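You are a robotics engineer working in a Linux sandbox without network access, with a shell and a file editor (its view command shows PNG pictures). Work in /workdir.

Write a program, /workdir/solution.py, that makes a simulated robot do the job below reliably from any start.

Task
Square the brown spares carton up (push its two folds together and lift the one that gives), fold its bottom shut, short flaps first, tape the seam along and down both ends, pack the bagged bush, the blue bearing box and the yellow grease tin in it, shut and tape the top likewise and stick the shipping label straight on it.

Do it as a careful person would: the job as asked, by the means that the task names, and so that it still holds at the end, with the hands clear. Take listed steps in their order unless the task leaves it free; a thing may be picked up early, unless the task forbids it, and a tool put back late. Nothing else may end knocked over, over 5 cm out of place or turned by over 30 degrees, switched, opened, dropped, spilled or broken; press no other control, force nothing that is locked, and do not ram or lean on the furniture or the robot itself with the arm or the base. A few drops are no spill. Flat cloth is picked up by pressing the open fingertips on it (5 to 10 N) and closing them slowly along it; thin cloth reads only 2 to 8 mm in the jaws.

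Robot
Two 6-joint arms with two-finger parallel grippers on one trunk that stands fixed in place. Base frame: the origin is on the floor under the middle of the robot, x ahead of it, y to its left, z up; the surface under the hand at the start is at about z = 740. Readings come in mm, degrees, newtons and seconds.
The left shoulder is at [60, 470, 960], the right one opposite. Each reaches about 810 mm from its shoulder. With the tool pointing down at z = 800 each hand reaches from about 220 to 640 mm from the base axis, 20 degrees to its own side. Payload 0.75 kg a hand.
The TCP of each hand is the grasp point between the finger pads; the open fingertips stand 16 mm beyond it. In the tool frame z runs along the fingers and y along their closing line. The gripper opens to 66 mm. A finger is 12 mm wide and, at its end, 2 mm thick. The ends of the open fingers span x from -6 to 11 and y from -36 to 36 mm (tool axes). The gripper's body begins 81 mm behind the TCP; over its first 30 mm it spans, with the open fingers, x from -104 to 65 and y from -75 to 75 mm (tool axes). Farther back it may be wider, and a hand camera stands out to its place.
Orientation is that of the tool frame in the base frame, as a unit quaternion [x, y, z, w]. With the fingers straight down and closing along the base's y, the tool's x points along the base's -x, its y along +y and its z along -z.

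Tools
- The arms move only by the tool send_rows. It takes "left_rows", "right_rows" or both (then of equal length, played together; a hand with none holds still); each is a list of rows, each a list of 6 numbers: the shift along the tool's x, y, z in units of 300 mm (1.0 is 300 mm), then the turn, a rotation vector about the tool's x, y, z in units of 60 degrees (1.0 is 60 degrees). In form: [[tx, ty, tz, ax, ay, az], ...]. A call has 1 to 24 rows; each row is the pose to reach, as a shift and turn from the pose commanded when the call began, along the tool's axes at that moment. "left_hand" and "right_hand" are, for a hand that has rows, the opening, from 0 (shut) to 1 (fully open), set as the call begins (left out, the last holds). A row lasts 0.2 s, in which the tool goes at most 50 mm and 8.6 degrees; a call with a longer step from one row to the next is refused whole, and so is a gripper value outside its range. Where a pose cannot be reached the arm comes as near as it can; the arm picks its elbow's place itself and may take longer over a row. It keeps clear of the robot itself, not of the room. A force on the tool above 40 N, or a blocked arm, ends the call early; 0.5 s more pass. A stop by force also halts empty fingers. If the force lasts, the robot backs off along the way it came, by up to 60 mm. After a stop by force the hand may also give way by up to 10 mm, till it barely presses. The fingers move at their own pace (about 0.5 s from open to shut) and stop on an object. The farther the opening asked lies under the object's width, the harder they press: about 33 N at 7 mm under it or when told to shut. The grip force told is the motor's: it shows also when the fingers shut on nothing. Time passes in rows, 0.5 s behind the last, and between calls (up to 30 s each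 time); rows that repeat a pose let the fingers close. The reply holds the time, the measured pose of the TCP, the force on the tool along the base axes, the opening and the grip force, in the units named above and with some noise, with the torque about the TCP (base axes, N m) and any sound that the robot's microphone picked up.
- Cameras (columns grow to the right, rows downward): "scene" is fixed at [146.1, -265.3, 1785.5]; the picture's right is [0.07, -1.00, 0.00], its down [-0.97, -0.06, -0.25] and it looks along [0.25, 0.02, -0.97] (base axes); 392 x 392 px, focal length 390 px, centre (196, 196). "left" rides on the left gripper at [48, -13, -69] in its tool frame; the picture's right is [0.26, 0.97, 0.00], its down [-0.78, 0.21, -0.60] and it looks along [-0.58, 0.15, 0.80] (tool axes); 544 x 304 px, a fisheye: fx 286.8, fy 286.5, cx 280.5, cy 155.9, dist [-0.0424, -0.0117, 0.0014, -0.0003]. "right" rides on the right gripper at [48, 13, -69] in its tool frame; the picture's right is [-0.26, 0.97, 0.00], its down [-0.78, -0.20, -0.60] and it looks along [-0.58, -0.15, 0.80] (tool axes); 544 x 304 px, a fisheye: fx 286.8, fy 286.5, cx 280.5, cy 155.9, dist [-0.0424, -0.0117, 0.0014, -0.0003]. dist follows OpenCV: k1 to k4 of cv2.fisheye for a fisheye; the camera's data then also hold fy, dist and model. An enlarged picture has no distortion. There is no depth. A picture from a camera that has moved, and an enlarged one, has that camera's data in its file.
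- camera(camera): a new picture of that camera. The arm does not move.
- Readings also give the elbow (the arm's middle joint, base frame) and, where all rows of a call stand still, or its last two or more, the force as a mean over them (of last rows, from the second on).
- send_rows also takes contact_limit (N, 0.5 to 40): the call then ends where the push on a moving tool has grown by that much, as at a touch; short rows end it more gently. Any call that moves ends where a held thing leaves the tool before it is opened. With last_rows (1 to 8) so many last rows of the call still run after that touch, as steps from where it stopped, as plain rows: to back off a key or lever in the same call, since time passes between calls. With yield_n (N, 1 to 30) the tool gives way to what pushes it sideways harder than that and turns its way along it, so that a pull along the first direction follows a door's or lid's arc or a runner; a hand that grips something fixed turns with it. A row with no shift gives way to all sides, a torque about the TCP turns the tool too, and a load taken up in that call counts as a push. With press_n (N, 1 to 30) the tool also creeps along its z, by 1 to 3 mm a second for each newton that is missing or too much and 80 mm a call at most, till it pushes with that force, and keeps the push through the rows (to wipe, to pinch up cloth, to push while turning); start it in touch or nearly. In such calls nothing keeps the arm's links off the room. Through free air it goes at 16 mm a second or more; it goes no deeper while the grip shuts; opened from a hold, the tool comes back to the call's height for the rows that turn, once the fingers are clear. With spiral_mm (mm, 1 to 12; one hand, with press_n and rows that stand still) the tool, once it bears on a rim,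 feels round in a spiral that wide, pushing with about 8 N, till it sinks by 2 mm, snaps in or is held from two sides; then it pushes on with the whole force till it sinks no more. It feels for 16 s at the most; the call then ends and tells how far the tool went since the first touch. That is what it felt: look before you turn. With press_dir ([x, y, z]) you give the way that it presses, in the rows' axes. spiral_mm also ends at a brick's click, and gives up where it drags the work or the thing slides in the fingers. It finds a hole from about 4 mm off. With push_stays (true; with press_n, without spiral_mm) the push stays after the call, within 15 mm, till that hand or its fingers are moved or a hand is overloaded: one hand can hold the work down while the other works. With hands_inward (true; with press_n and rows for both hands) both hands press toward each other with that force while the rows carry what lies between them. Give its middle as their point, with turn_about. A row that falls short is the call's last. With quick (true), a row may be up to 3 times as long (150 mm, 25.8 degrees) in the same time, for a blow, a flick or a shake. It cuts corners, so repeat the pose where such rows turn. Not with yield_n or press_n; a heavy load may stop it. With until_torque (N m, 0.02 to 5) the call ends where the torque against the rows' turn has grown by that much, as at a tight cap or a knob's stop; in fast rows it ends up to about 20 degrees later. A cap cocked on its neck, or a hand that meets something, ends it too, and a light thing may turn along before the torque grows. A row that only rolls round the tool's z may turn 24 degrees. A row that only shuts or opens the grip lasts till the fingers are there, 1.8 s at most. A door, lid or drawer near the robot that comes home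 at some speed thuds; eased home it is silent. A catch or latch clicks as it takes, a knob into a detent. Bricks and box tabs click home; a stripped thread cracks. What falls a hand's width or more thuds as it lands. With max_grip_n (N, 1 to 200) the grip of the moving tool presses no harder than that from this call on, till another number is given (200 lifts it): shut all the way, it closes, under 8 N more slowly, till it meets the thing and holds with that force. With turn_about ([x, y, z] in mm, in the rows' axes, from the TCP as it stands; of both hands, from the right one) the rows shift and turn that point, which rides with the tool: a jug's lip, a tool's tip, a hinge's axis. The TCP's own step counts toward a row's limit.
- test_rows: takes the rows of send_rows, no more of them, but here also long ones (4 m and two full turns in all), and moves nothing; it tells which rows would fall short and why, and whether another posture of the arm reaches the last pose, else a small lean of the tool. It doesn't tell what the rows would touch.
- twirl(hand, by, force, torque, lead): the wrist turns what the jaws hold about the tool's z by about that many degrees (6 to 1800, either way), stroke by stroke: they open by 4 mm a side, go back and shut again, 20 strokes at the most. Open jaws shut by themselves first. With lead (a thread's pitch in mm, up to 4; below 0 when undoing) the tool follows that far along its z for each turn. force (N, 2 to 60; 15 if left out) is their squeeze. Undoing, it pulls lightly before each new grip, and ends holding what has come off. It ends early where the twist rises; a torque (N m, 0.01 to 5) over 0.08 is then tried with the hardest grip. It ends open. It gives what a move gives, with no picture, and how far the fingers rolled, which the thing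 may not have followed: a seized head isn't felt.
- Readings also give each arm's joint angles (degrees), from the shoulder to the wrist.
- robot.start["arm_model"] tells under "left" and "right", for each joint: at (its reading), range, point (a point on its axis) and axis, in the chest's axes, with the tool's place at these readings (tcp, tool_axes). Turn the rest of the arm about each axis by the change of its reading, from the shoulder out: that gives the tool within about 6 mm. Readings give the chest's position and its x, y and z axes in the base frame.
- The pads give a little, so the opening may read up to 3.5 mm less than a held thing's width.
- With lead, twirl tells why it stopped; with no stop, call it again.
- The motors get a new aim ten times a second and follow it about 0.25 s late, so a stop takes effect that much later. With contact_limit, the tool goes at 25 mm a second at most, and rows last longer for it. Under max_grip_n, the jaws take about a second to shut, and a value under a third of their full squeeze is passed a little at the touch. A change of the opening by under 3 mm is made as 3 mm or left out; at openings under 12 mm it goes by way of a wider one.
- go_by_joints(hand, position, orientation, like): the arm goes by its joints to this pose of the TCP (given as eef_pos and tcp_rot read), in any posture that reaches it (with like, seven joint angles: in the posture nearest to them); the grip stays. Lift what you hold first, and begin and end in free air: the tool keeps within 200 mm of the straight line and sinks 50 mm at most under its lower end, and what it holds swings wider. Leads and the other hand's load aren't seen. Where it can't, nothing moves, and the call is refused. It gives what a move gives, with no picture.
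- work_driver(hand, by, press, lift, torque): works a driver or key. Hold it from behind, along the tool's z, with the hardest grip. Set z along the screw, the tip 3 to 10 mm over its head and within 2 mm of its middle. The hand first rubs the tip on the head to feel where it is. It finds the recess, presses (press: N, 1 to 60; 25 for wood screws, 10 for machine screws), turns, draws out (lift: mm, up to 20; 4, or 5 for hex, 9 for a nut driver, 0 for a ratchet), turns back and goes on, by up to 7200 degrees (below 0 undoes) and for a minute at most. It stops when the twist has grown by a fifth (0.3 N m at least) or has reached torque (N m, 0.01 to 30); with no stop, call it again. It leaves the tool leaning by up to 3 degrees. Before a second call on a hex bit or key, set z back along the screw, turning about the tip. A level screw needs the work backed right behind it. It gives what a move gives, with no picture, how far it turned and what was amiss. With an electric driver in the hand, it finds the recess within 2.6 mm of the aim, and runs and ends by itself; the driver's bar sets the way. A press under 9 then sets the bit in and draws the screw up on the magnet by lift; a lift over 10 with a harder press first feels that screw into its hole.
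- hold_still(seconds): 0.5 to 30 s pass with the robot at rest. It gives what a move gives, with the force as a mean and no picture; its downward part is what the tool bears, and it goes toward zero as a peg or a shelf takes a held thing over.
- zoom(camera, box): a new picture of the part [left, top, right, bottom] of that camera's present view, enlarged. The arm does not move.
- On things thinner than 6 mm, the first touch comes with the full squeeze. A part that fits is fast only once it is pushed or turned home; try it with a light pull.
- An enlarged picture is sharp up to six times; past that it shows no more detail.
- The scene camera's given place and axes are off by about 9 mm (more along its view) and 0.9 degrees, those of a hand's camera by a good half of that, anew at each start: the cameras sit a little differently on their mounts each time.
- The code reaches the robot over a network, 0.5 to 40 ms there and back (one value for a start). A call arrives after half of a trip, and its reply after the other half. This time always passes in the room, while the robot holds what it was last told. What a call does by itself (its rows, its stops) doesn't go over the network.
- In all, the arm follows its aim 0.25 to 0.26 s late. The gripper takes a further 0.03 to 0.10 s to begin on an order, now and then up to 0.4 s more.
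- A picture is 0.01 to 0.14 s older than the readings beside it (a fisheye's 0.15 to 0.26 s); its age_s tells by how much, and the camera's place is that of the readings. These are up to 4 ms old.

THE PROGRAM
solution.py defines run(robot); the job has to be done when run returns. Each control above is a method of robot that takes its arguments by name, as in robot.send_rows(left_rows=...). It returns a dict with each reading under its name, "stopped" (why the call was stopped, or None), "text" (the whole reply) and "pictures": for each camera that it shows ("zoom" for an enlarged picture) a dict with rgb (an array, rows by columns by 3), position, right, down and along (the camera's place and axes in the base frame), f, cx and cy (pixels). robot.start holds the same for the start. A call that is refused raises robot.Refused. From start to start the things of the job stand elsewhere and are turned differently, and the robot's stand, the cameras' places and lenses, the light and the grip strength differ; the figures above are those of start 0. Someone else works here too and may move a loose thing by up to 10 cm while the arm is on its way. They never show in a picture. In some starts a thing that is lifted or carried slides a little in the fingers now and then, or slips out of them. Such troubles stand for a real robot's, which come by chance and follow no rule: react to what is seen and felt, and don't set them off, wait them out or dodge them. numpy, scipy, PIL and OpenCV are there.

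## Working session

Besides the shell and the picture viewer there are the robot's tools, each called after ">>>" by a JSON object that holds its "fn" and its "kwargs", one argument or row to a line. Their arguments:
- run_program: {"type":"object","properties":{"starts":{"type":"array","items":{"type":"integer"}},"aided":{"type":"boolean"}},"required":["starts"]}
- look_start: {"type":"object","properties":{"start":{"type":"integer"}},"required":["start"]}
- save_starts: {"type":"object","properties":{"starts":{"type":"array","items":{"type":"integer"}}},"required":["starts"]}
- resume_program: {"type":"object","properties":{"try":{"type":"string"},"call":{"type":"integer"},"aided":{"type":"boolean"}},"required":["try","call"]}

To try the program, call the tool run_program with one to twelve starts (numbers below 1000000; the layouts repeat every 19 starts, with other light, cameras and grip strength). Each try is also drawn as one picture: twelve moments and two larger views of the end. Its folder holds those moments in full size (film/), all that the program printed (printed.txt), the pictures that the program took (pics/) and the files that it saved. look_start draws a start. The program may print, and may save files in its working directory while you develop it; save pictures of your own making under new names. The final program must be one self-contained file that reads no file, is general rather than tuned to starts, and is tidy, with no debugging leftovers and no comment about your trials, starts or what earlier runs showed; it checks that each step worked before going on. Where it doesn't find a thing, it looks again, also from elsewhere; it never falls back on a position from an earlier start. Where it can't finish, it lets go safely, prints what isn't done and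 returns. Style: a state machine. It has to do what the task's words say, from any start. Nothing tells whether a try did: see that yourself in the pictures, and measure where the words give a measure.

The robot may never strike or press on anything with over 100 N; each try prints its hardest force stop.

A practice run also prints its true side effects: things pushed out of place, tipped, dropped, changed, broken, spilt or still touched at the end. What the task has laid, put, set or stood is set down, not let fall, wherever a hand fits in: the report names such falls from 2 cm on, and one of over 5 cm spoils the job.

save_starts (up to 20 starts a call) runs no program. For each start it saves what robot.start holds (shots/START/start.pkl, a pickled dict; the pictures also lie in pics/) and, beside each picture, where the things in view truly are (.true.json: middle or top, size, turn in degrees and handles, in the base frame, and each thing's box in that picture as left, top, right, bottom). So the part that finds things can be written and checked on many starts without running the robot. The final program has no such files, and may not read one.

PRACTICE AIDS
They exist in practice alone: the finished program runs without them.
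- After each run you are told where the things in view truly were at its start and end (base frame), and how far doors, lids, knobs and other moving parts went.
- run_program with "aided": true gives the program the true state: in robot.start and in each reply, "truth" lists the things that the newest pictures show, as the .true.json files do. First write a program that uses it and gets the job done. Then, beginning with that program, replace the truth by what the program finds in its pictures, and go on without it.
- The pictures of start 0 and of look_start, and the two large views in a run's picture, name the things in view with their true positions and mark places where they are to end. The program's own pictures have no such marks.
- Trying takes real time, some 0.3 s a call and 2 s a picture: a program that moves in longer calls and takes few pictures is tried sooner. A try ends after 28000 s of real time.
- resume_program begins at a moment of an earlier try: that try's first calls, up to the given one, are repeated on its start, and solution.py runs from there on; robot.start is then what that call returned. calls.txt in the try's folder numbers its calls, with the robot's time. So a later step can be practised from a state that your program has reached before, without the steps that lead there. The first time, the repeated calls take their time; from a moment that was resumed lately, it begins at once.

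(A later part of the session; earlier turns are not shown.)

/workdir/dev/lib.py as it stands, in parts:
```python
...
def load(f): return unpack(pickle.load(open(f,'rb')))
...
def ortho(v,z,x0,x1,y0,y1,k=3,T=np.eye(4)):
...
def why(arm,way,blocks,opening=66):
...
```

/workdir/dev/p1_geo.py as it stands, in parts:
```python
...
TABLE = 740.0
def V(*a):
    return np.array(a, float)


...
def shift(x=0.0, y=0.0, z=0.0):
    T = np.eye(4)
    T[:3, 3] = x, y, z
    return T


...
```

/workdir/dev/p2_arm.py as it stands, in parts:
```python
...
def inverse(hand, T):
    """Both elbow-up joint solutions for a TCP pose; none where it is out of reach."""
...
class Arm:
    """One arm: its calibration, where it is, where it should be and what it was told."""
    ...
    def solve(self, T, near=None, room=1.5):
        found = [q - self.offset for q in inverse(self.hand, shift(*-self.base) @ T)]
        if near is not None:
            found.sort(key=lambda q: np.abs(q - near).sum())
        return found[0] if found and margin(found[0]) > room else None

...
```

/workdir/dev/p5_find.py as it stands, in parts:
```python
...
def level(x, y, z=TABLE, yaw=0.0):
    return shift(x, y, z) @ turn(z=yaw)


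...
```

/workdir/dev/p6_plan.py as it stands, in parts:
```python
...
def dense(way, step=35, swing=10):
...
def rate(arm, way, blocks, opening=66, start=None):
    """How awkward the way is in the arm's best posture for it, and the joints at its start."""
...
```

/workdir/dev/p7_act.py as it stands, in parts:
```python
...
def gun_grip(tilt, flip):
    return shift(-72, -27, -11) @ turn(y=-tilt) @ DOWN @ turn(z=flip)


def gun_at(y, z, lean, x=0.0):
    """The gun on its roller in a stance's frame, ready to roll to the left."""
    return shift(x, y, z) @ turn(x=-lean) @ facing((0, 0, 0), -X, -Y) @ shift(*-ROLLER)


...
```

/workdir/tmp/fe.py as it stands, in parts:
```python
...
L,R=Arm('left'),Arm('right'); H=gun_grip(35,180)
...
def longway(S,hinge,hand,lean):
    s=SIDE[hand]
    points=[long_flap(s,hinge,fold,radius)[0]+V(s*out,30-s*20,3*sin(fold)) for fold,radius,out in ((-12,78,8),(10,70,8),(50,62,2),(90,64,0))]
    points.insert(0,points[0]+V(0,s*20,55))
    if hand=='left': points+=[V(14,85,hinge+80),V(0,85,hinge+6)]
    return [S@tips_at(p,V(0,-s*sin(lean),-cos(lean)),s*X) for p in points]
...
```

```bash
cd /workdir; cat > tmp/fe3.py <<'E'
exec(open('/workdir/tmp/fe.py').read().split('for yaw')[0])
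def q5(arm,way): return min(inverse(arm.hand,T)[0][4] if inverse(arm.hand,T) else -1 for T in dense(way,8,3))
off=135.7
for x,y,yaw in ((330,-190,31),(350,-190,31),(380,-195,32),(410,-195,33),(330,-170,37),(370,-170,37),(410,-170,37),(345,-220,26),(380,-220,26)):
    S=level(x,y,TABLE,yaw); row=[]
    for top,tilt,l0,l1 in ((191.3,35,5,10),(109,35,5,10),(109,35,-5,10),(109,35,-5,0),(109,35,12,20),(109,35,20,30),(109,25,5,10),(109,45,5,10)):
        H=gun_grip(tilt,180)
        w=[S@gun_at(*p)@H for p in [(-off-25,top-60,l0),(-off,top-60,l0),(-off,top+3,l0)]]; t=[S@gun_at(*p)@H for p in [(-off,top+3,l0),(-115,top+15,l1),(-60,top+12,l1+5),(10,top+12,l1+8)]]
        row.append('%2d/%2d'%(q5(R,w),q5(R,t)))
    print(x,y,yaw,*row,'| L',[round(q5(L,longway(S,105.3,'left',l))) for l in (40,44,48,55)])
E
python3 tmp/fe3.py
```

```text
330 -190 31 17/29  6/12 21/13 21/14  4/12 14/20  9/ 2 13/26 | L [24, 18, 13, 11]
350 -190 31 17/29  7/12 21/13 21/13  3/10 12/18 11/ 2 13/26 | L [24, 18, 12, 9]
380 -195 32 18/29 10/12 24/12 24/12  0/10  9/13 15/ 3 15/27 | L [26, 20, 14, 8]
410 -195 33 20/28 13/12 25/12 25/12  4/10  6/10 17/ 3 17/27 | L [-1, 21, 15, 7]
330 -170 37 18/29  9/12 23/13 23/13  1/10 10/15 13/ 2 14/27 | L [25, 21, 18, 12]
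370 -170 37 19/28 11/12 24/12 24/12  2/ 9  7/11 16/ 3 16/27 | L [25, 20, 15, 13]
410 -170 37 21/28 13/12 25/12 25/13  5/10  5/ 9 18/ 3 19/28 | L [26, 20, 14, 10]
345 -220 26 17/30  6/13 22/14 22/14  4/12 14/21 10/ 1 13/27 | L [-1, 20, 13, 4]
380 -220 26 17/29  8/12 22/13 22/13  2/10 11/16 12/ 2 14/26 | L [-1, -1, -1, 3]
```

```bash
cd /workdir; grep -v -E "TRUTH|CHOSE" runs/050_start13/log.txt | sed -e 's/  */ /g' | awk '/felt/{printf " %s\n",$0; next}{printf "%s%s",$0,(/^#/?"":"\n")}' | sed -e 's/\(.\)# /\1\n# /g' | cut -c1-150
```

```text
resumed 0.3
# 105 [-160. -60. 5.] [0. 0.] roller [ 1. -161.1 -57.9] w 21.8 L [ 1. 98. 205.]
# 106 [-141. -60. 5.] [0. 0.] roller [ 0.7 -143. -57.4] w 21.8 L [ 1. 98. 205.]free -0.19653512588651886
# 107 [-135.7 -60. 5. ] [5. 0.] roller [ 3.1 -131.6 -55.7] w 21.8 L [ 1. 97. 206.]  felt 3.4
# 108 [-135.7 -60. 5. ] [7.2 0. ] roller [ 2.3 -127. -56.5] w 22.1 L [ 1. 97. 206.]  felt 4.6
# 109 [-135.7 -60. 5. ] [7.9 0. ] roller [ 2.1 -123.7 -56.5] w 22.4 L [ 1. 97. 206.]  felt 4.0
# 110 [-135.7 -60. 5. ] [9.4 0. ] roller [ 1.9 -117.9 -56.5] w 23.0 L [ 1. 97. 206.]  felt 4.6
# 111 [-135.7 -40. 5. ] [10.1 0. ] roller [ 1.7 -115.2 -38.2] w 23.0 L [ 0. 97. 206.]  felt 4.3
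# 112 [-135.7 -40. 5. ] [11.2 0. ] roller [ 2.1 -113. -37.9] w 23.2 L [ 0. 97. 206.]  felt 5.0
# 113 [-135.7 -20. 5. ] [11.4 0. ] roller [ 2.8 -107.6 -17. ] w 23.2 L [ 0. 97. 207.]  felt 5.2
# 114 [-135.7 -5. 5. ] [11.4 0. ] roller [ 2.2 -106.1 -1.9] w 23.2 L [ 0. 97. 207.]  felt 4.0
# 115 [-135.7 -5. 5. ] [12.9 0. ] roller [ 3. -103.5 0.9] w 23.5 L [ 0. 98. 207.]  felt 5.7
 INHAND scene mid [ 2. 8.4 -4.4] handle [ 4.5 -3.9 -1.1] roller~ [-1.7 26.8 -9.4] w 23.5 27.6 q [ 23. -19. 117. 13. 27. -16.]
# 118 [-135.7 3. 5. ] [8.6 0. ] roller [ 1.7 -103.9 4.9] w 23.5 L [ 0. 98. 207.]
# 119 [-82.8 19. 10. ] [0. 0.] roller [ 0.6 -83.3 24.8] w 21.8 L [ 0. 98. 205.]
# 120 [-82.8 14. 10. ] [ 0. -8.] roller [ -1.8 -82.1 12.9] w 21.8 L [ 0. 98. 205.]
# 121 [10. 12.9 18. ] [ 0. -8.] roller [-0.4 5.2 11.6] w 21.8 L [ 0. 98. 206.]
# 126 [105. 12.9 50. ] [ 0. -7.] roller [ -0.3 103.1 9.9] w 21.8 L [ 66. 96. 204.]
# 127 [155.2 12.9 57. ] [ 0. -6.] roller [ -3.3 161.2 -1.5] w 21.8 L [ 66. 96. 204.]
# 128 [174.2 -14. 62. ] [0. 0.] roller [ -0.2 174.2 -13.1] w 21.8 L [ 66. 96. 204.]free -0.6717847445518976
# 129 [167.9 -14. 62. ] [-5. 0.] roller [ 3.3 153.3 -11.5] w 21.8 L [ 66. 96. 204.]  felt -0.4
# 130 [167.9 -14. 62. ] [-7.5 0. ] roller [ 3.4 145. -8.4] w 21.8 L [ 66. 96. 204.]  felt -0.7
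# 131 [167.9 -14. 62. ] [-10. 0.] roller [ 3.9 143.7 -8. ] w 21.8 L [ 66. 96. 204.]  felt 0.7
# 132 [167.9 -14. 62. ] [-12.5 0. ] roller [ 3.8 142.9 -6.9] w 21.8 L [ 66. 96. 204.]  felt 4.2
# 133 [167.9 -30. 62. ] [-13.7 0. ] roller [ 3.4 140.7 -16.5] w 22.1 L [ 66. 96. 204.]  felt 3.4
# 134 [167.9 -30. 62. ] [-15. 0.] roller [ 3.6 139. -14.8] w 22.4 L [ 66. 96. 204.]  felt 4.5
# 135 [167.9 -30. 62. ] [-15. 0.] roller [ 3.5 138.8 -15.3] w 22.1 L [ 66. 96. 204.]  felt 4.5
# 136 [167.9 -30. 62. ] [-15. 0.] roller [ 3.5 138.8 -15.3] w 22.1 L [ 66. 96. 204.]  felt 4.7
# 137 [167.9 -45. 62. ] [-15. 0.] roller [ 4.1 138.3 -30.9] w 22.4 L [ 66. 96. 204.]  felt 4.3
# 138 [167.9 -45. 62. ] [-15. 0.] roller [ 4.1 138.2 -31.6] w 22.4 L [ 66. 96. 204.]  felt 3.9
# 139 [167.9 -45. 62. ] [-15. 0.] roller [ 4.1 138.4 -31.8] w 22.4 L [ 66. 96. 204.]  felt 4.4
# 140 [167.9 -45. 62. ] [-15. 0.] roller [ 4.1 138.4 -31.8] w 22.4 L [ 66. 96. 204.]  felt 4.5
# 141 [167.9 -60. 62. ] [-15. 0.] roller [ 3.1 137.5 -43.4] w 22.4 L [ 66. 96. 204.]  felt 4.5
# 142 [167.9 -60. 62. ] [-15. 0.] roller [ 3.1 137.5 -43.4] w 22.4 L [ 66. 96. 204.]  felt 4.4
# 143 [167.9 -60. 62. ] [-15. 0.] roller [ 3.1 137.5 -43.4] w 22.4 L [ 66. 96. 204.]  felt 3.9
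# 144 [167.9 -60. 62. ] [-15. 0.] roller [ 3.3 137.4 -44.5] w 22.4 L [ 66. 96. 204.]  felt 4.3
 INHAND scene mid [ 6.6 1.9 -4.9] handle [ 6.2 6.3 -3.9] roller~ [ 7.3 -4.8 -6.3] w 22.4 28.3 q [ 93. 52. 51. -75. 92. 32.]
CHECKPOINT wall call 146 t 208.1
# 148 [174.2 -55. 22. ] [-3. 0.] roller [ 3.5 158.8 -52.4] w 22.4 L [ 66. 96. 204.]
# 149 [175. -55. 55.] [0. 0.] roller [ 0.3 174.9 -54.9] w 22.4 L [ 66. 96. 204.]
# 152 [165. -20. 45.] [0. 0.] roller [ 0.2 165.6 -20.9] w 22.4 L [ 66. 96. 204.]
# 155 [165. 10. 40.] [0. 0.] roller [ -1.1 163.7 7.8] w 22.4 L [ 66. 96. 205.]
# 158 [165. 50. 30.] [0. 0.] roller [ -0.8 165. 45.1] w 22.4 L [ 66. 96. 204.] INHAND scene mid [ 8.5 -2.2 -5.9] handle [ 9.5 -2.5 6. ] roller~ [ 7. -
#166 down r p [ 367 -588 760] e [-1.3 1.1 1.5] [ 0.2 -0.1 0.2] F [-3 1 9] w 21.8 q [-36 22 144 115 26 22]CHECKPOINT taped call 180 t 265.5
```

```bash
cd /workdir; cat > tmp/fe4.py <<'E'
exec(open('/workdir/tmp/fe.py').read().split('for yaw')[0])
off=135.7
for S in (level(340,-205,TABLE,33),level(410,-185,TABLE,34)):
  for top in (191.3,109):
    for l in (-5,-20,-35,-50):
        w=[S@gun_at(*p)@H for p in [(-off-40,top+25,l),(-off-25,top-60,l),(-off,top-60,l),(-off,top+3,l),(-115,top+15,max(l,-5)),(-60,top+12,5),(10,top+12,18)]]
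        print(top,l,R.solve(w[2],V(20,-20,117,13,27,-16),-90).round(),why(R,w,[],22).split('|')[0],round(rate(R,w,[],22)[0],0))
E
python3 tmp/fe4.py
```

```text
191.3 -5 [  4. -15. 126.  57.  31. -66.] room 272(b1@4/15) jolt 18 marg 52(q3@4) q5 31 q3 109  41.0
191.3 -20 [ -8.  -6. 122.  69.  47. -73.] room 269(b0@4/17) jolt 18 marg 56(q3@4) q5 31 q3 104  42.0
191.3 -35 [-16.   6. 116.  74.  60. -73.] room 240(b0@4/18) jolt 18 marg 56(q5@0) q5 31 q3 100  43.0
191.3 -50 [-21.  19. 111.  78.  70. -71.] room 192(b0@3/19) jolt 18 marg 48(q2@3) q5 31 q3 97  43.0
109 -5 [   4.   -6.  136.   89.   26. -103.] room 204(b1@14/15) jolt 38 marg 42(q3@4) q5 14 q3 122  105.0
109 -20 [ -8.   4. 129.  85.  43. -96.] room 187(b0@3/17) jolt 38 marg 46(q3@12) q5 14 q3 116  105.0
109 -35 [-16.  17. 121.  83.  57. -90.] room 157(b0@3/18) jolt 38 marg 46(q3@13) q5 14 q3 109  106.0
109 -50 [-21.  30. 113.  83.  68. -84.] room 109(b0@3/19) jolt 38 marg 37(q2@3) q5 14 q3 103  106.0
191.3 -5 [  7.  -1. 112.  55.  31. -64.] room 287(b0@3/15) jolt 15 marg 66(q3@4) q5 29 q3 94  35.0
191.3 -20 [ -3.   7. 106.  66.  45. -67.] room 269(b0@3/17) jolt 15 marg 60(q2@3) q5 29 q3 88  36.0
191.3 -35 [-10.  18. 100.  73.  58. -66.] room 240(b0@3/18) jolt 15 marg 49(q2@3) q5 29 q3 82  37.0
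191.3 -50 [-15.  29.  93.  78.  68. -62.] room 192(b0@3/19) jolt 15 marg 38(q2@3) q5 29 q3 78  37.0
109 -5 [  7.   6. 120.  83.  25. -96.] room 205(b0@3/15) jolt 31 marg 58(q3@4) q5 13 q3 107  94.0
109 -20 [ -3.  15. 113.  81.  41. -88.] room 187(b0@3/17) jolt 31 marg 53(q2@3) q5 13 q3 99  94.0
109 -35 [-10.  26. 104.  81.  55. -81.] room 157(b0@3/18) jolt 31 marg 41(q2@3) q5 13 q3 92  95.0
109 -50 [-15.  39.  95.  82.  66. -74.] room 109(b0@3/19) jolt 31 marg 29(q2@3) q5 13 q3 84  95.0
```

```bash
cd /workdir; python3 - <<'E'
exec(open('/workdir/dev/lib.py').read())
a=ortho(load('runs/054_start2/ps.pkl'),832,0,400,-800,-400,1.5); b=ortho(load('runs/054_start12/ps.pkl'),832,0,400,-800,-400,1.5)
cv2.imwrite('tmp/a.png',np.hstack([a,b]))
arm=Arm('right'); H=gun_grip(35,180)
for c,yaw in (((351,-630),-7),((348,-599),13),((349,-566),10)):
    for dx,dy,da in ((0,0,0),(25,0,0),(35,0,0),(25,0,15),(20,-20,15),(0,-20,15),(40,0,20)):
        G=level(c[0]+dx,c[1]+dy,769,yaw+da)@shift(38,10); print(c,dx,dy,da,why(arm,[shift(z=100)@G@H,G@H],[],48).split('|')[0])
E
```

```text
(351, -630) 0 0 0 room -21(b1@3/4) jolt 24 marg 28(q3@2) q5 22 q3 148 
(351, -630) 25 0 0 room -14(b1@3/4) jolt 24 marg 31(q3@2) q5 20 q3 145 
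(351, -630) 35 0 0 room -4(b1@3/4) jolt 25 marg 33(q3@2) q5 19 q3 143 
(351, -630) 25 0 15 room 2(b1@3/4) jolt 15 marg 38(q3@2) q5 29 q3 139 
(351, -630) 20 -20 15 room 21(b1@3/4) jolt 13 marg 40(q3@2) q5 30 q3 136 
(351, -630) 0 -20 15 room 17(b1@3/4) jolt 13 marg 38(q3@2) q5 31 q3 138 
(351, -630) 40 0 20 room 25(b1@3/4) jolt 13 marg 43(q3@2) q5 30 q3 134 
(348, -599) 0 0 0 room -14(b1@3/4) jolt 16 marg 32(q3@2) q5 31 q3 145 
(348, -599) 25 0 0 room -8(b1@3/4) jolt 15 marg 35(q3@2) q5 30 q3 141 
(348, -599) 35 0 0 room 2(b1@3/4) jolt 15 marg 37(q3@2) q5 29 q3 140 
(348, -599) 25 0 15 room 31(b0@3/4) jolt 10 marg 43(q3@2) q5 35 q3 134 
(348, -599) 20 -20 15 room 31(b0@3/4) jolt 9 marg 43(q2@3) q5 37 q3 131 
(348, -599) 0 -20 15 room 31(b0@3/4) jolt 9 marg 43(q3@2) q5 37 q3 133 
(348, -599) 40 0 20 room 31(b0@3/4) jolt 9 marg 42(q2@3) q5 37 q3 129 
(349, -566) 0 0 0 room -16(b1@3/4) jolt 21 marg 26(q3@2) q5 28 q3 151 
(349, -566) 25 0 0 room -10(b1@3/4) jolt 20 marg 29(q3@2) q5 26 q3 147 
(349, -566) 35 0 0 room 0(b1@3/4) jolt 20 marg 31(q3@2) q5 25 q3 145 
(349, -566) 25 0 15 room 8(b1@3/4) jolt 13 marg 37(q3@2) q5 32 q3 140 
(349, -566) 20 -20 15 room 17(b1@3/4) jolt 12 marg 39(q3@2) q5 33 q3 138 
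(349, -566) 0 -20 15 room 9(b1@3/4) jolt 12 marg 36(q3@2) q5 34 q3 140 
(349, -566) 40 0 20 room 31(b0@3/4) jolt 11 marg 42(q3@2) q5 33 q3 135 
```

View /workdir/tmp/a.png

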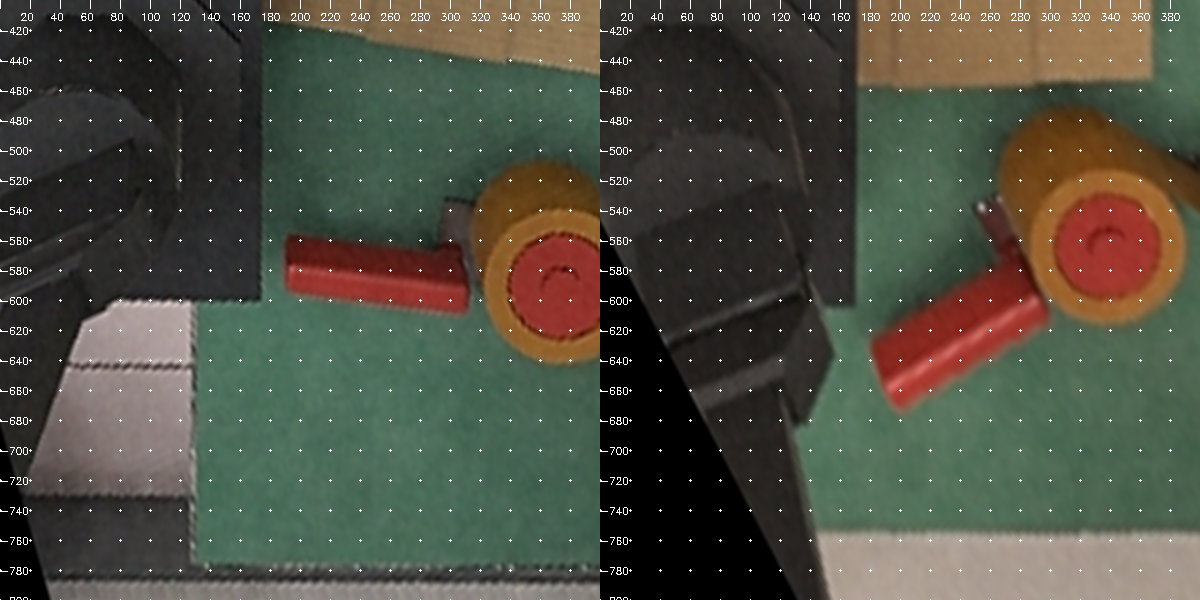

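```bash
cd /workdir; ls; ls dev; wc -l dev/*.py; cat dev/p1_geo.py dev/p2_arm.py
```

```text
__pycache__
dev
old
pics
runs
shots
solution.py
start0
tmp
base.py
cache.py
dry.py
e1.py
e10.py
e11.py
e12.py
e13.py
e14.py
e15.py
e16.py
e17.py
e18.py
e19.py
e2.py
e20.py
e21.py
e22.py
e23.py
e24.py
e25.py
e26.py
e3.py
e4.py
e5.py
e6.py
e7.py
e8.py
e9.py
harness.py
lay.py
layouts.pkl
layouts.py
lib.py
mk.sh
mont.py
old
p1_geo.py
p2_arm.py
p3_see.py
p4_cal.py
p5_find.py
p6_plan.py
p7_act.py
p8_pack.py
rep.sh
t1.py
t10.py
t11.py
t2.py
t3.py
t4.py
t5.py
t6.py
t7.py
t8.py
t9.py
vis.py
   207 dev/base.py
     8 dev/cache.py
    33 dev/dry.py
     5 dev/e1.py
    33 dev/e10.py
    34 dev/e11.py
     9 dev/e12.py
    20 dev/e13.py
    12 dev/e14.py
     8 dev/e15.py
    20 dev/e16.py
     8 dev/e17.py
     9 dev/e18.py
     4 dev/e19.py
    29 dev/e2.py
    36 dev/e20.py
    28 dev/e21.py
    28 dev/e22.py
    31 dev/e23.py
    15 dev/e24.py
    20 dev/e25.py
    25 dev/e26.py
    41 dev/e3.py
    74 dev/e4.py
    46 dev/e5.py
    55 dev/e6.py
    52 dev/e7.py
    54 dev/e8.py
    57 dev/e9.py
   122 dev/harness.py
    22 dev/lay.py
    10 dev/layouts.py
    39 dev/lib.py
    19 dev/mont.py
    85 dev/p1_geo.py
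   256 dev/p2_arm.py
   207 dev/p3_see.py
   145 dev/p4_cal.py
   168 dev/p5_find.py
   133 dev/p6_plan.py
   282 dev/p7_act.py
    41 dev/p8_pack.py
     8 dev/t1.py
    26 dev/t10.py
    27 dev/t11.py
    16 dev/t2.py
    15 dev/t3.py
    19 dev/t4.py
    14 dev/t5.py
    38 dev/t6.py
    17 dev/t7.py
    13 dev/t8.py
     7 dev/t9.py
    54 dev/vis.py
  2784 total
import itertools
from functools import cached_property

import cv2
import numpy as np
from numpy.linalg import inv, norm
from scipy import ndimage
from scipy.optimize import least_squares
from scipy.spatial.transform import Rotation

# ---------------------------------------------------------------- geometry (mm, degrees, 4x4 poses)

HANDS = ('left', 'right')
TABLE = 740.0


def V(*a):
    return np.array(a, float)


X, Y, Z = np.eye(3)


def unit(v):
    return np.asarray(v, float) / norm(v)


def sin(a):
    return np.sin(np.radians(a))


def cos(a):
    return np.cos(np.radians(a))


def wrap(a, period=360):
    return (a + period / 2) % period - period / 2


def bearing(v):
    return np.degrees(np.arctan2(v[1], v[0]))


def shift(x=0.0, y=0.0, z=0.0):
    T = np.eye(4)
    T[:3, 3] = x, y, z
    return T


def turn(x=0.0, y=0.0, z=0.0):
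    T = np.eye(4)
    T[:3, :3] = cv2.Rodrigues(np.radians(V(x, y, z)))[0]
    return T


def small(v):
    return shift(*v[:3]) @ turn(*v[3:6])


def rotvec(R):
    return np.degrees(Rotation.from_matrix(R[:3, :3]).as_rotvec())


def local(A, B):
    """Shift and turn from pose A to pose B along A's axes."""
    D = inv(A) @ B
    return np.r_[D[:3, 3], rotvec(D)]


def apply(T, points):
    return np.asarray(points, float) @ T[:3, :3].T + T[:3, 3]


def facing(point, z, y):
    """Pose at the point with this z axis and its y axis as near to y as can be."""
    T = shift(*point)
    z = unit(z)
    x = unit(np.cross(y, z))
    T[:3, :3] = np.column_stack([x, np.cross(z, x), z])
    return T


DOWN = turn(y=180)
TIP = shift(z=-16)  # from the fingertips to the TCP


# ---------------------------------------------------------------- arms

SHOULDER = {'left': V(60, 470, 960), 'right': V(60, -470, 960)}
SIGN = {'left': -1, 'right': 1}
UPPER, ELBOW_OFFSET, FORE, WRIST = 305.9, 11.23, 300.0, 199.7
LIMITS = V([-175, 175], [-104, 70], [2, 178], [-175, 175], [-105, 126], [-175, 175])
FRICTION = V(0.08, 0.74, 0.42, 0.16, 0.2, 0.16)  # degrees by which a joint trails its command
STIFFNESS = V(84, 280, 230, 60, 96, 12)  # N m per radian


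class Trouble(Exception):
    """A step did not work out."""


def links(hand, q):
    """Poses of the shoulder, the elbow, the forearm's end, the wrist and the TCP."""
    s = SIGN[hand]
    shoulder = shift(*SHOULDER[hand]) @ turn(z=s * q[0])
    elbow = shoulder @ turn(y=q[1] + ELBOW_OFFSET) @ shift(z=UPPER) @ turn(y=q[2] - ELBOW_OFFSET)
    fore = elbow @ shift(z=FORE) @ turn(z=s * q[3])
    wrist = fore @ turn(y=q[4])
    return shoulder, elbow, fore, wrist, wrist @ turn(z=s * q[5]) @ shift(z=WRIST)


def forward(hand, q):
    return links(hand, q)[-1]


def inverse(hand, T):
    """Both elbow-up joint solutions for a TCP pose; none where it is out of reach."""
    s = SIGN[hand]
    w = T[:3, 3] - T[:3, 2] * WRIST - SHOULDER[hand]
    d = norm(w)
    if not 30 < d < UPPER + FORE - 0.5:
        return []
    azimuth, polar = bearing(w), bearing([w[2], norm(w[:2])])
    q2 = polar - np.degrees(np.arccos((UPPER ** 2 + d * d - FORE ** 2) / (2 * UPPER * d))) - ELBOW_OFFSET
    pitch = polar + np.degrees(np.arccos((FORE ** 2 + d * d - UPPER ** 2) / (2 * FORE * d)))
    M = (turn(z=azimuth) @ turn(y=pitch)).T @ T
    q4, q5, q6 = bearing(M[:2, 2]), np.degrees(np.arccos(np.clip(M[2, 2], -1, 1))), bearing([-M[2, 0], M[2, 1]])
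    return [V(s * azimuth, q2, pitch - q2, wrap(s * q4 + flip), bend, wrap(s * q6 + flip))
            for flip, bend in ((0, q5), (180, -q5))]


def margin(q):
    return np.minimum(q - LIMITS[:, 0], LIMITS[:, 1] - q).min()


def jacobian(hand, q):
    """TCP motion (m, rad; base axes) for each joint's motion (rad)."""
    shoulder, elbow, fore, wrist, tool = links(hand, q)
    s = SIGN[hand]
    axes = np.array([s * Z, shoulder[:3, 1], elbow[:3, 1], s * fore[:3, 2], fore[:3, 1], s * tool[:3, 2]])
    pivots = np.array([T[:3, 3] for T in (shoulder, shoulder, elbow, fore, fore, fore)])
    return np.hstack([np.cross(axes, tool[:3, 3] - pivots) / 1000, axes]).T


def sag(q):
    """Degrees by which the joints sink under the arm's own weight."""
    upper, fore, tool = sin(q[1] + ELBOW_OFFSET), sin(q[1] + q[2]), forward('right', np.r_[0, q[1:]])[0, 2]
    return V(0, 1.1 * upper + 0.42 * fore + 0.4 * tool, 0.38 * fore + 0.35 * tool, 0, 0, 0)


class Arm:
    """One arm: its calibration, where it is, where it should be and what it was told."""

    load = np.zeros((0, 4))  # balls that fill what the hand carries, in the tool's frame

    def __init__(self, hand):
        self.hand = hand
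        self.offset = np.zeros(6)  # true minus read joint angles
        self.base = np.zeros(3)  # true minus given place of the shoulder
        self.mount = np.zeros(6)  # true against given place of the camera
        self.read = self.goal = self.sent = None
        self.way = np.zeros(6)  # side of the friction on which each joint lies
        self.trim = np.zeros(6)
        self.push = np.zeros(6)  # force and torque that the tool should exert

    @property
    def pose(self):
        return shift(*self.base) @ forward(self.hand, self.read + self.offset)

    @property
    def aim(self):
        return shift(*self.base) @ forward(self.hand, self.goal + self.offset)

    def solve(self, T, near=None, room=1.5):
        found = [q - self.offset for q in inverse(self.hand, shift(*-self.base) @ T)]
        if near is not None:
            found.sort(key=lambda q: np.abs(q - near).sum())
        return found[0] if found and margin(found[0]) > room else None

    def command(self, q, push):
        """The joint command that brings the soft arm to q while it exerts this push."""
        self.way = np.clip(self.way + 2 * (q - self.goal), -1, 1)
        self.goal, self.push = q, push
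        bend = np.degrees(jacobian(self.hand, q).T @ push / STIFFNESS)
        sent = q - sag(q) + self.way * FRICTION + self.trim + bend
        return np.clip(sent, LIMITS[:, 0] + 0.3, LIMITS[:, 1] - 0.3)

    def rest(self):
        """After a stop the robot takes the measured pose as its command."""
        self.goal, self.sent = self.read.copy(), self.read.copy()
        self.way, self.trim, self.push = np.zeros((3, 6))


class Rig:
    """The robot, moved and read in calibrated poses."""

    def __init__(self, robot):
        self.robot = robot
        self.reading = {}
        self.arm = {hand: Arm(hand) for hand in HANDS}
        self.scene_mount = np.zeros(6)
        self.scene_given = robot.start['pictures']['scene']
        self.balance = {camera: tint(data['rgb']) for camera, data in robot.start['pictures'].items()}
        self.note(robot.start)
        self.rest()

    def rest(self):
        for arm in self.arm.values():
            arm.rest()

    def note(self, reply):
        self.reading.update({k: v for k, v in reply.items() if k.startswith(HANDS)})
        for hand, arm in self.arm.items():
            arm.read = np.delete(V(*self.reading[hand + '_joint angles']), 2)
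        return reply

    def pose(self, hand):
        return self.arm[hand].pose

    def aim(self, hand):
        return self.arm[hand].aim

    def force(self, hand):
        return V(*self.reading[hand + '_force'])

    def width(self, hand):
        return self.reading[hand + '_grip_width']

    def move(self, ways, step=40, swing=7, **options):
        """Go straight through each hand's poses; returns why the robot stopped, or None."""
        ways = {hand: list(np.reshape(way, (-1, 4, 4))) for hand, way in ways.items()}
        count = max(map(len, ways.values()))
        ways = {hand: [self.aim(hand)] + way + way[-1:] * (count - len(way)) for hand, way in ways.items()}
        paths = {hand: [self.arm[hand].goal] for hand in ways}
        for i in range(count):
            legs = {hand: local(way[i], way[i + 1]) for hand, way in ways.items()}
            rows = int(max(max(norm(leg[:3]) / step, norm(leg[3:]) / swing) for leg in legs.values())) + 1
            for hand, leg in legs.items():
                for j in range(1, rows + 1):
                    T = ways[hand][i] @ small(leg * j / rows)
                    q = self.arm[hand].solve(T, paths[hand][-1])
                    if q is None:
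                        raise Trouble(f'the {hand} hand cannot reach {T[:3, 3].round()}')
                    paths[hand].append(q)
        return self.play({hand: path[1:] for hand, path in paths.items()}, **options)

    def play(self, paths, push=None, grip=None, **options):
        """Play joint paths; the pushes change evenly on the way, the grips at its start."""
        count = len(next(iter(paths.values())))
        joints = {}
        for hand, path in paths.items():
            arm = self.arm[hand]
            end = np.r_[push[hand], 0, 0, 0][:6] if hand in (push or {}) else arm.push
            pushes = np.linspace(arm.push, end, count + 1)[1:]
            joints[hand] = [arm.sent] + [arm.command(q, w) for q, w in zip(path, pushes)]
        rows = []
        for i in range(count):
            legs = [local(forward(hand, q[i]), forward(hand, q[i + 1])) for hand, q in joints.items()]
            parts = int(max(max(norm(leg[:3]) / 47, norm(leg[3:]) / 8.2) for leg in legs)) + 1
            rows += [{hand: q[i] + (q[i + 1] - q[i]) * (j + 1) / parts for hand, q in joints.items()}
                     for j in range(parts)]
        options.update({hand + '_hand': float(np.clip(mm / 66, 0, 1)) for hand, mm in (grip or {}).items()})
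        for first in range(0, len(rows), 24):
            part = rows[first:first + 24]
            for hand in paths:
                start = forward(hand, self.arm[hand].sent)
                options[hand + '_rows'] = [(local(start, forward(hand, row[hand])) / np.repeat([300, 60], 3)).tolist()
                                           for row in part]
                self.arm[hand].sent = part[-1][hand]
            stopped = self.note(self.robot.send_rows(**options))['stopped']
            if stopped:
                self.rest()
                return stopped
        return None

    def glide(self, hand, q, step=5, **options):
        """Go by the joints, gently."""
        here = self.arm[hand].goal
        return self.play({hand: np.linspace(here, q, int(np.abs((q - here) * V(1.5, 1.5, 1.5, 1, 1, 1)).max() / step) + 2)[1:]}, **options)

    def stay(self, hands, rows=3, **options):
        return self.play({hand: [self.arm[hand].goal] * rows for hand in hands}, **options)

    def settle(self, hands, within=1.5, tries=2):
        """Take up what the soft joints still lack."""
        for _ in range(tries):
            late = [hand for hand in hands if norm(local(self.pose(hand), self.aim(hand))[:3]) > within]
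            if not late:
                break
            for arm in (self.arm[hand] for hand in late):
                lack = arm.goal - arm.read
                arm.way = np.where(np.abs(lack) > 0.15, np.sign(lack), arm.way)
                arm.trim = np.clip(arm.trim + 0.8 * lack, -3, 3)
            self.stay(late, 2)

    def grip(self, openings, rows=4, **options):
        return self.stay(openings, rows, grip=openings, **options)

    def jump(self, hand, T, near=None):
        """Go by the joints through free air."""
        arm = self.arm[hand]
        q = arm.solve(T, near)
        if q is None:
            raise Trouble(f'the {hand} hand cannot reach {T[:3, 3].round()}')
        arm.trim = np.zeros(6)
        sent = arm.command(q, np.zeros(6))
        told = forward(hand, sent)
        try:
            reply = self.robot.go_by_joints(hand=hand, position=told[:3, 3].tolist(),
                                            orientation=Rotation.from_matrix(told[:3, :3]).as_quat().tolist(),
                                            like=np.insert(sent, 2, 0).tolist())
        except self.robot.Refused as refusal:
            arm.goal = arm.read.copy()
            raise Trouble(f'the {hand} arm has no free way: {refusal}')
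        arm.sent = sent
        if self.note(reply)['stopped']:
            self.rest()
            raise Trouble(f'the {hand} arm was stopped: {reply["stopped"]}')

    def picture(self, camera, data):
        view = View(data, self.balance[camera])
        if camera == 'scene':
            seat = View(self.scene_given).pose
            view.pose = seat @ small(self.scene_mount) @ inv(seat) @ view.pose
        else:
            arm = self.arm[camera]
            view.on_tool = inv(forward(camera, arm.read)) @ view.pose
            view.joints = arm.read
            view.pose = arm.pose @ remount(view.on_tool, arm.mount)
        return view

    def see(self, camera):
        return self.picture(camera, self.note(self.robot.camera(camera=camera))['pictures'][camera])

    def look(self, point, size):
        """An enlarged scene picture of about this many mm round a point."""
        whole = self.picture('scene', self.scene_given)
        half = min(size / 2 * whole.f[0] / norm(point - whole.pose[:3, 3]), whole.centre.min() - 1)
        u = np.clip(whole.project(point), half, 2 * whole.centre - half)
        reply = self.robot.zoom(camera='scene', box=np.r_[u - half, u + half].tolist())
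        return self.picture('scene', reply['pictures']['zoom'])
```

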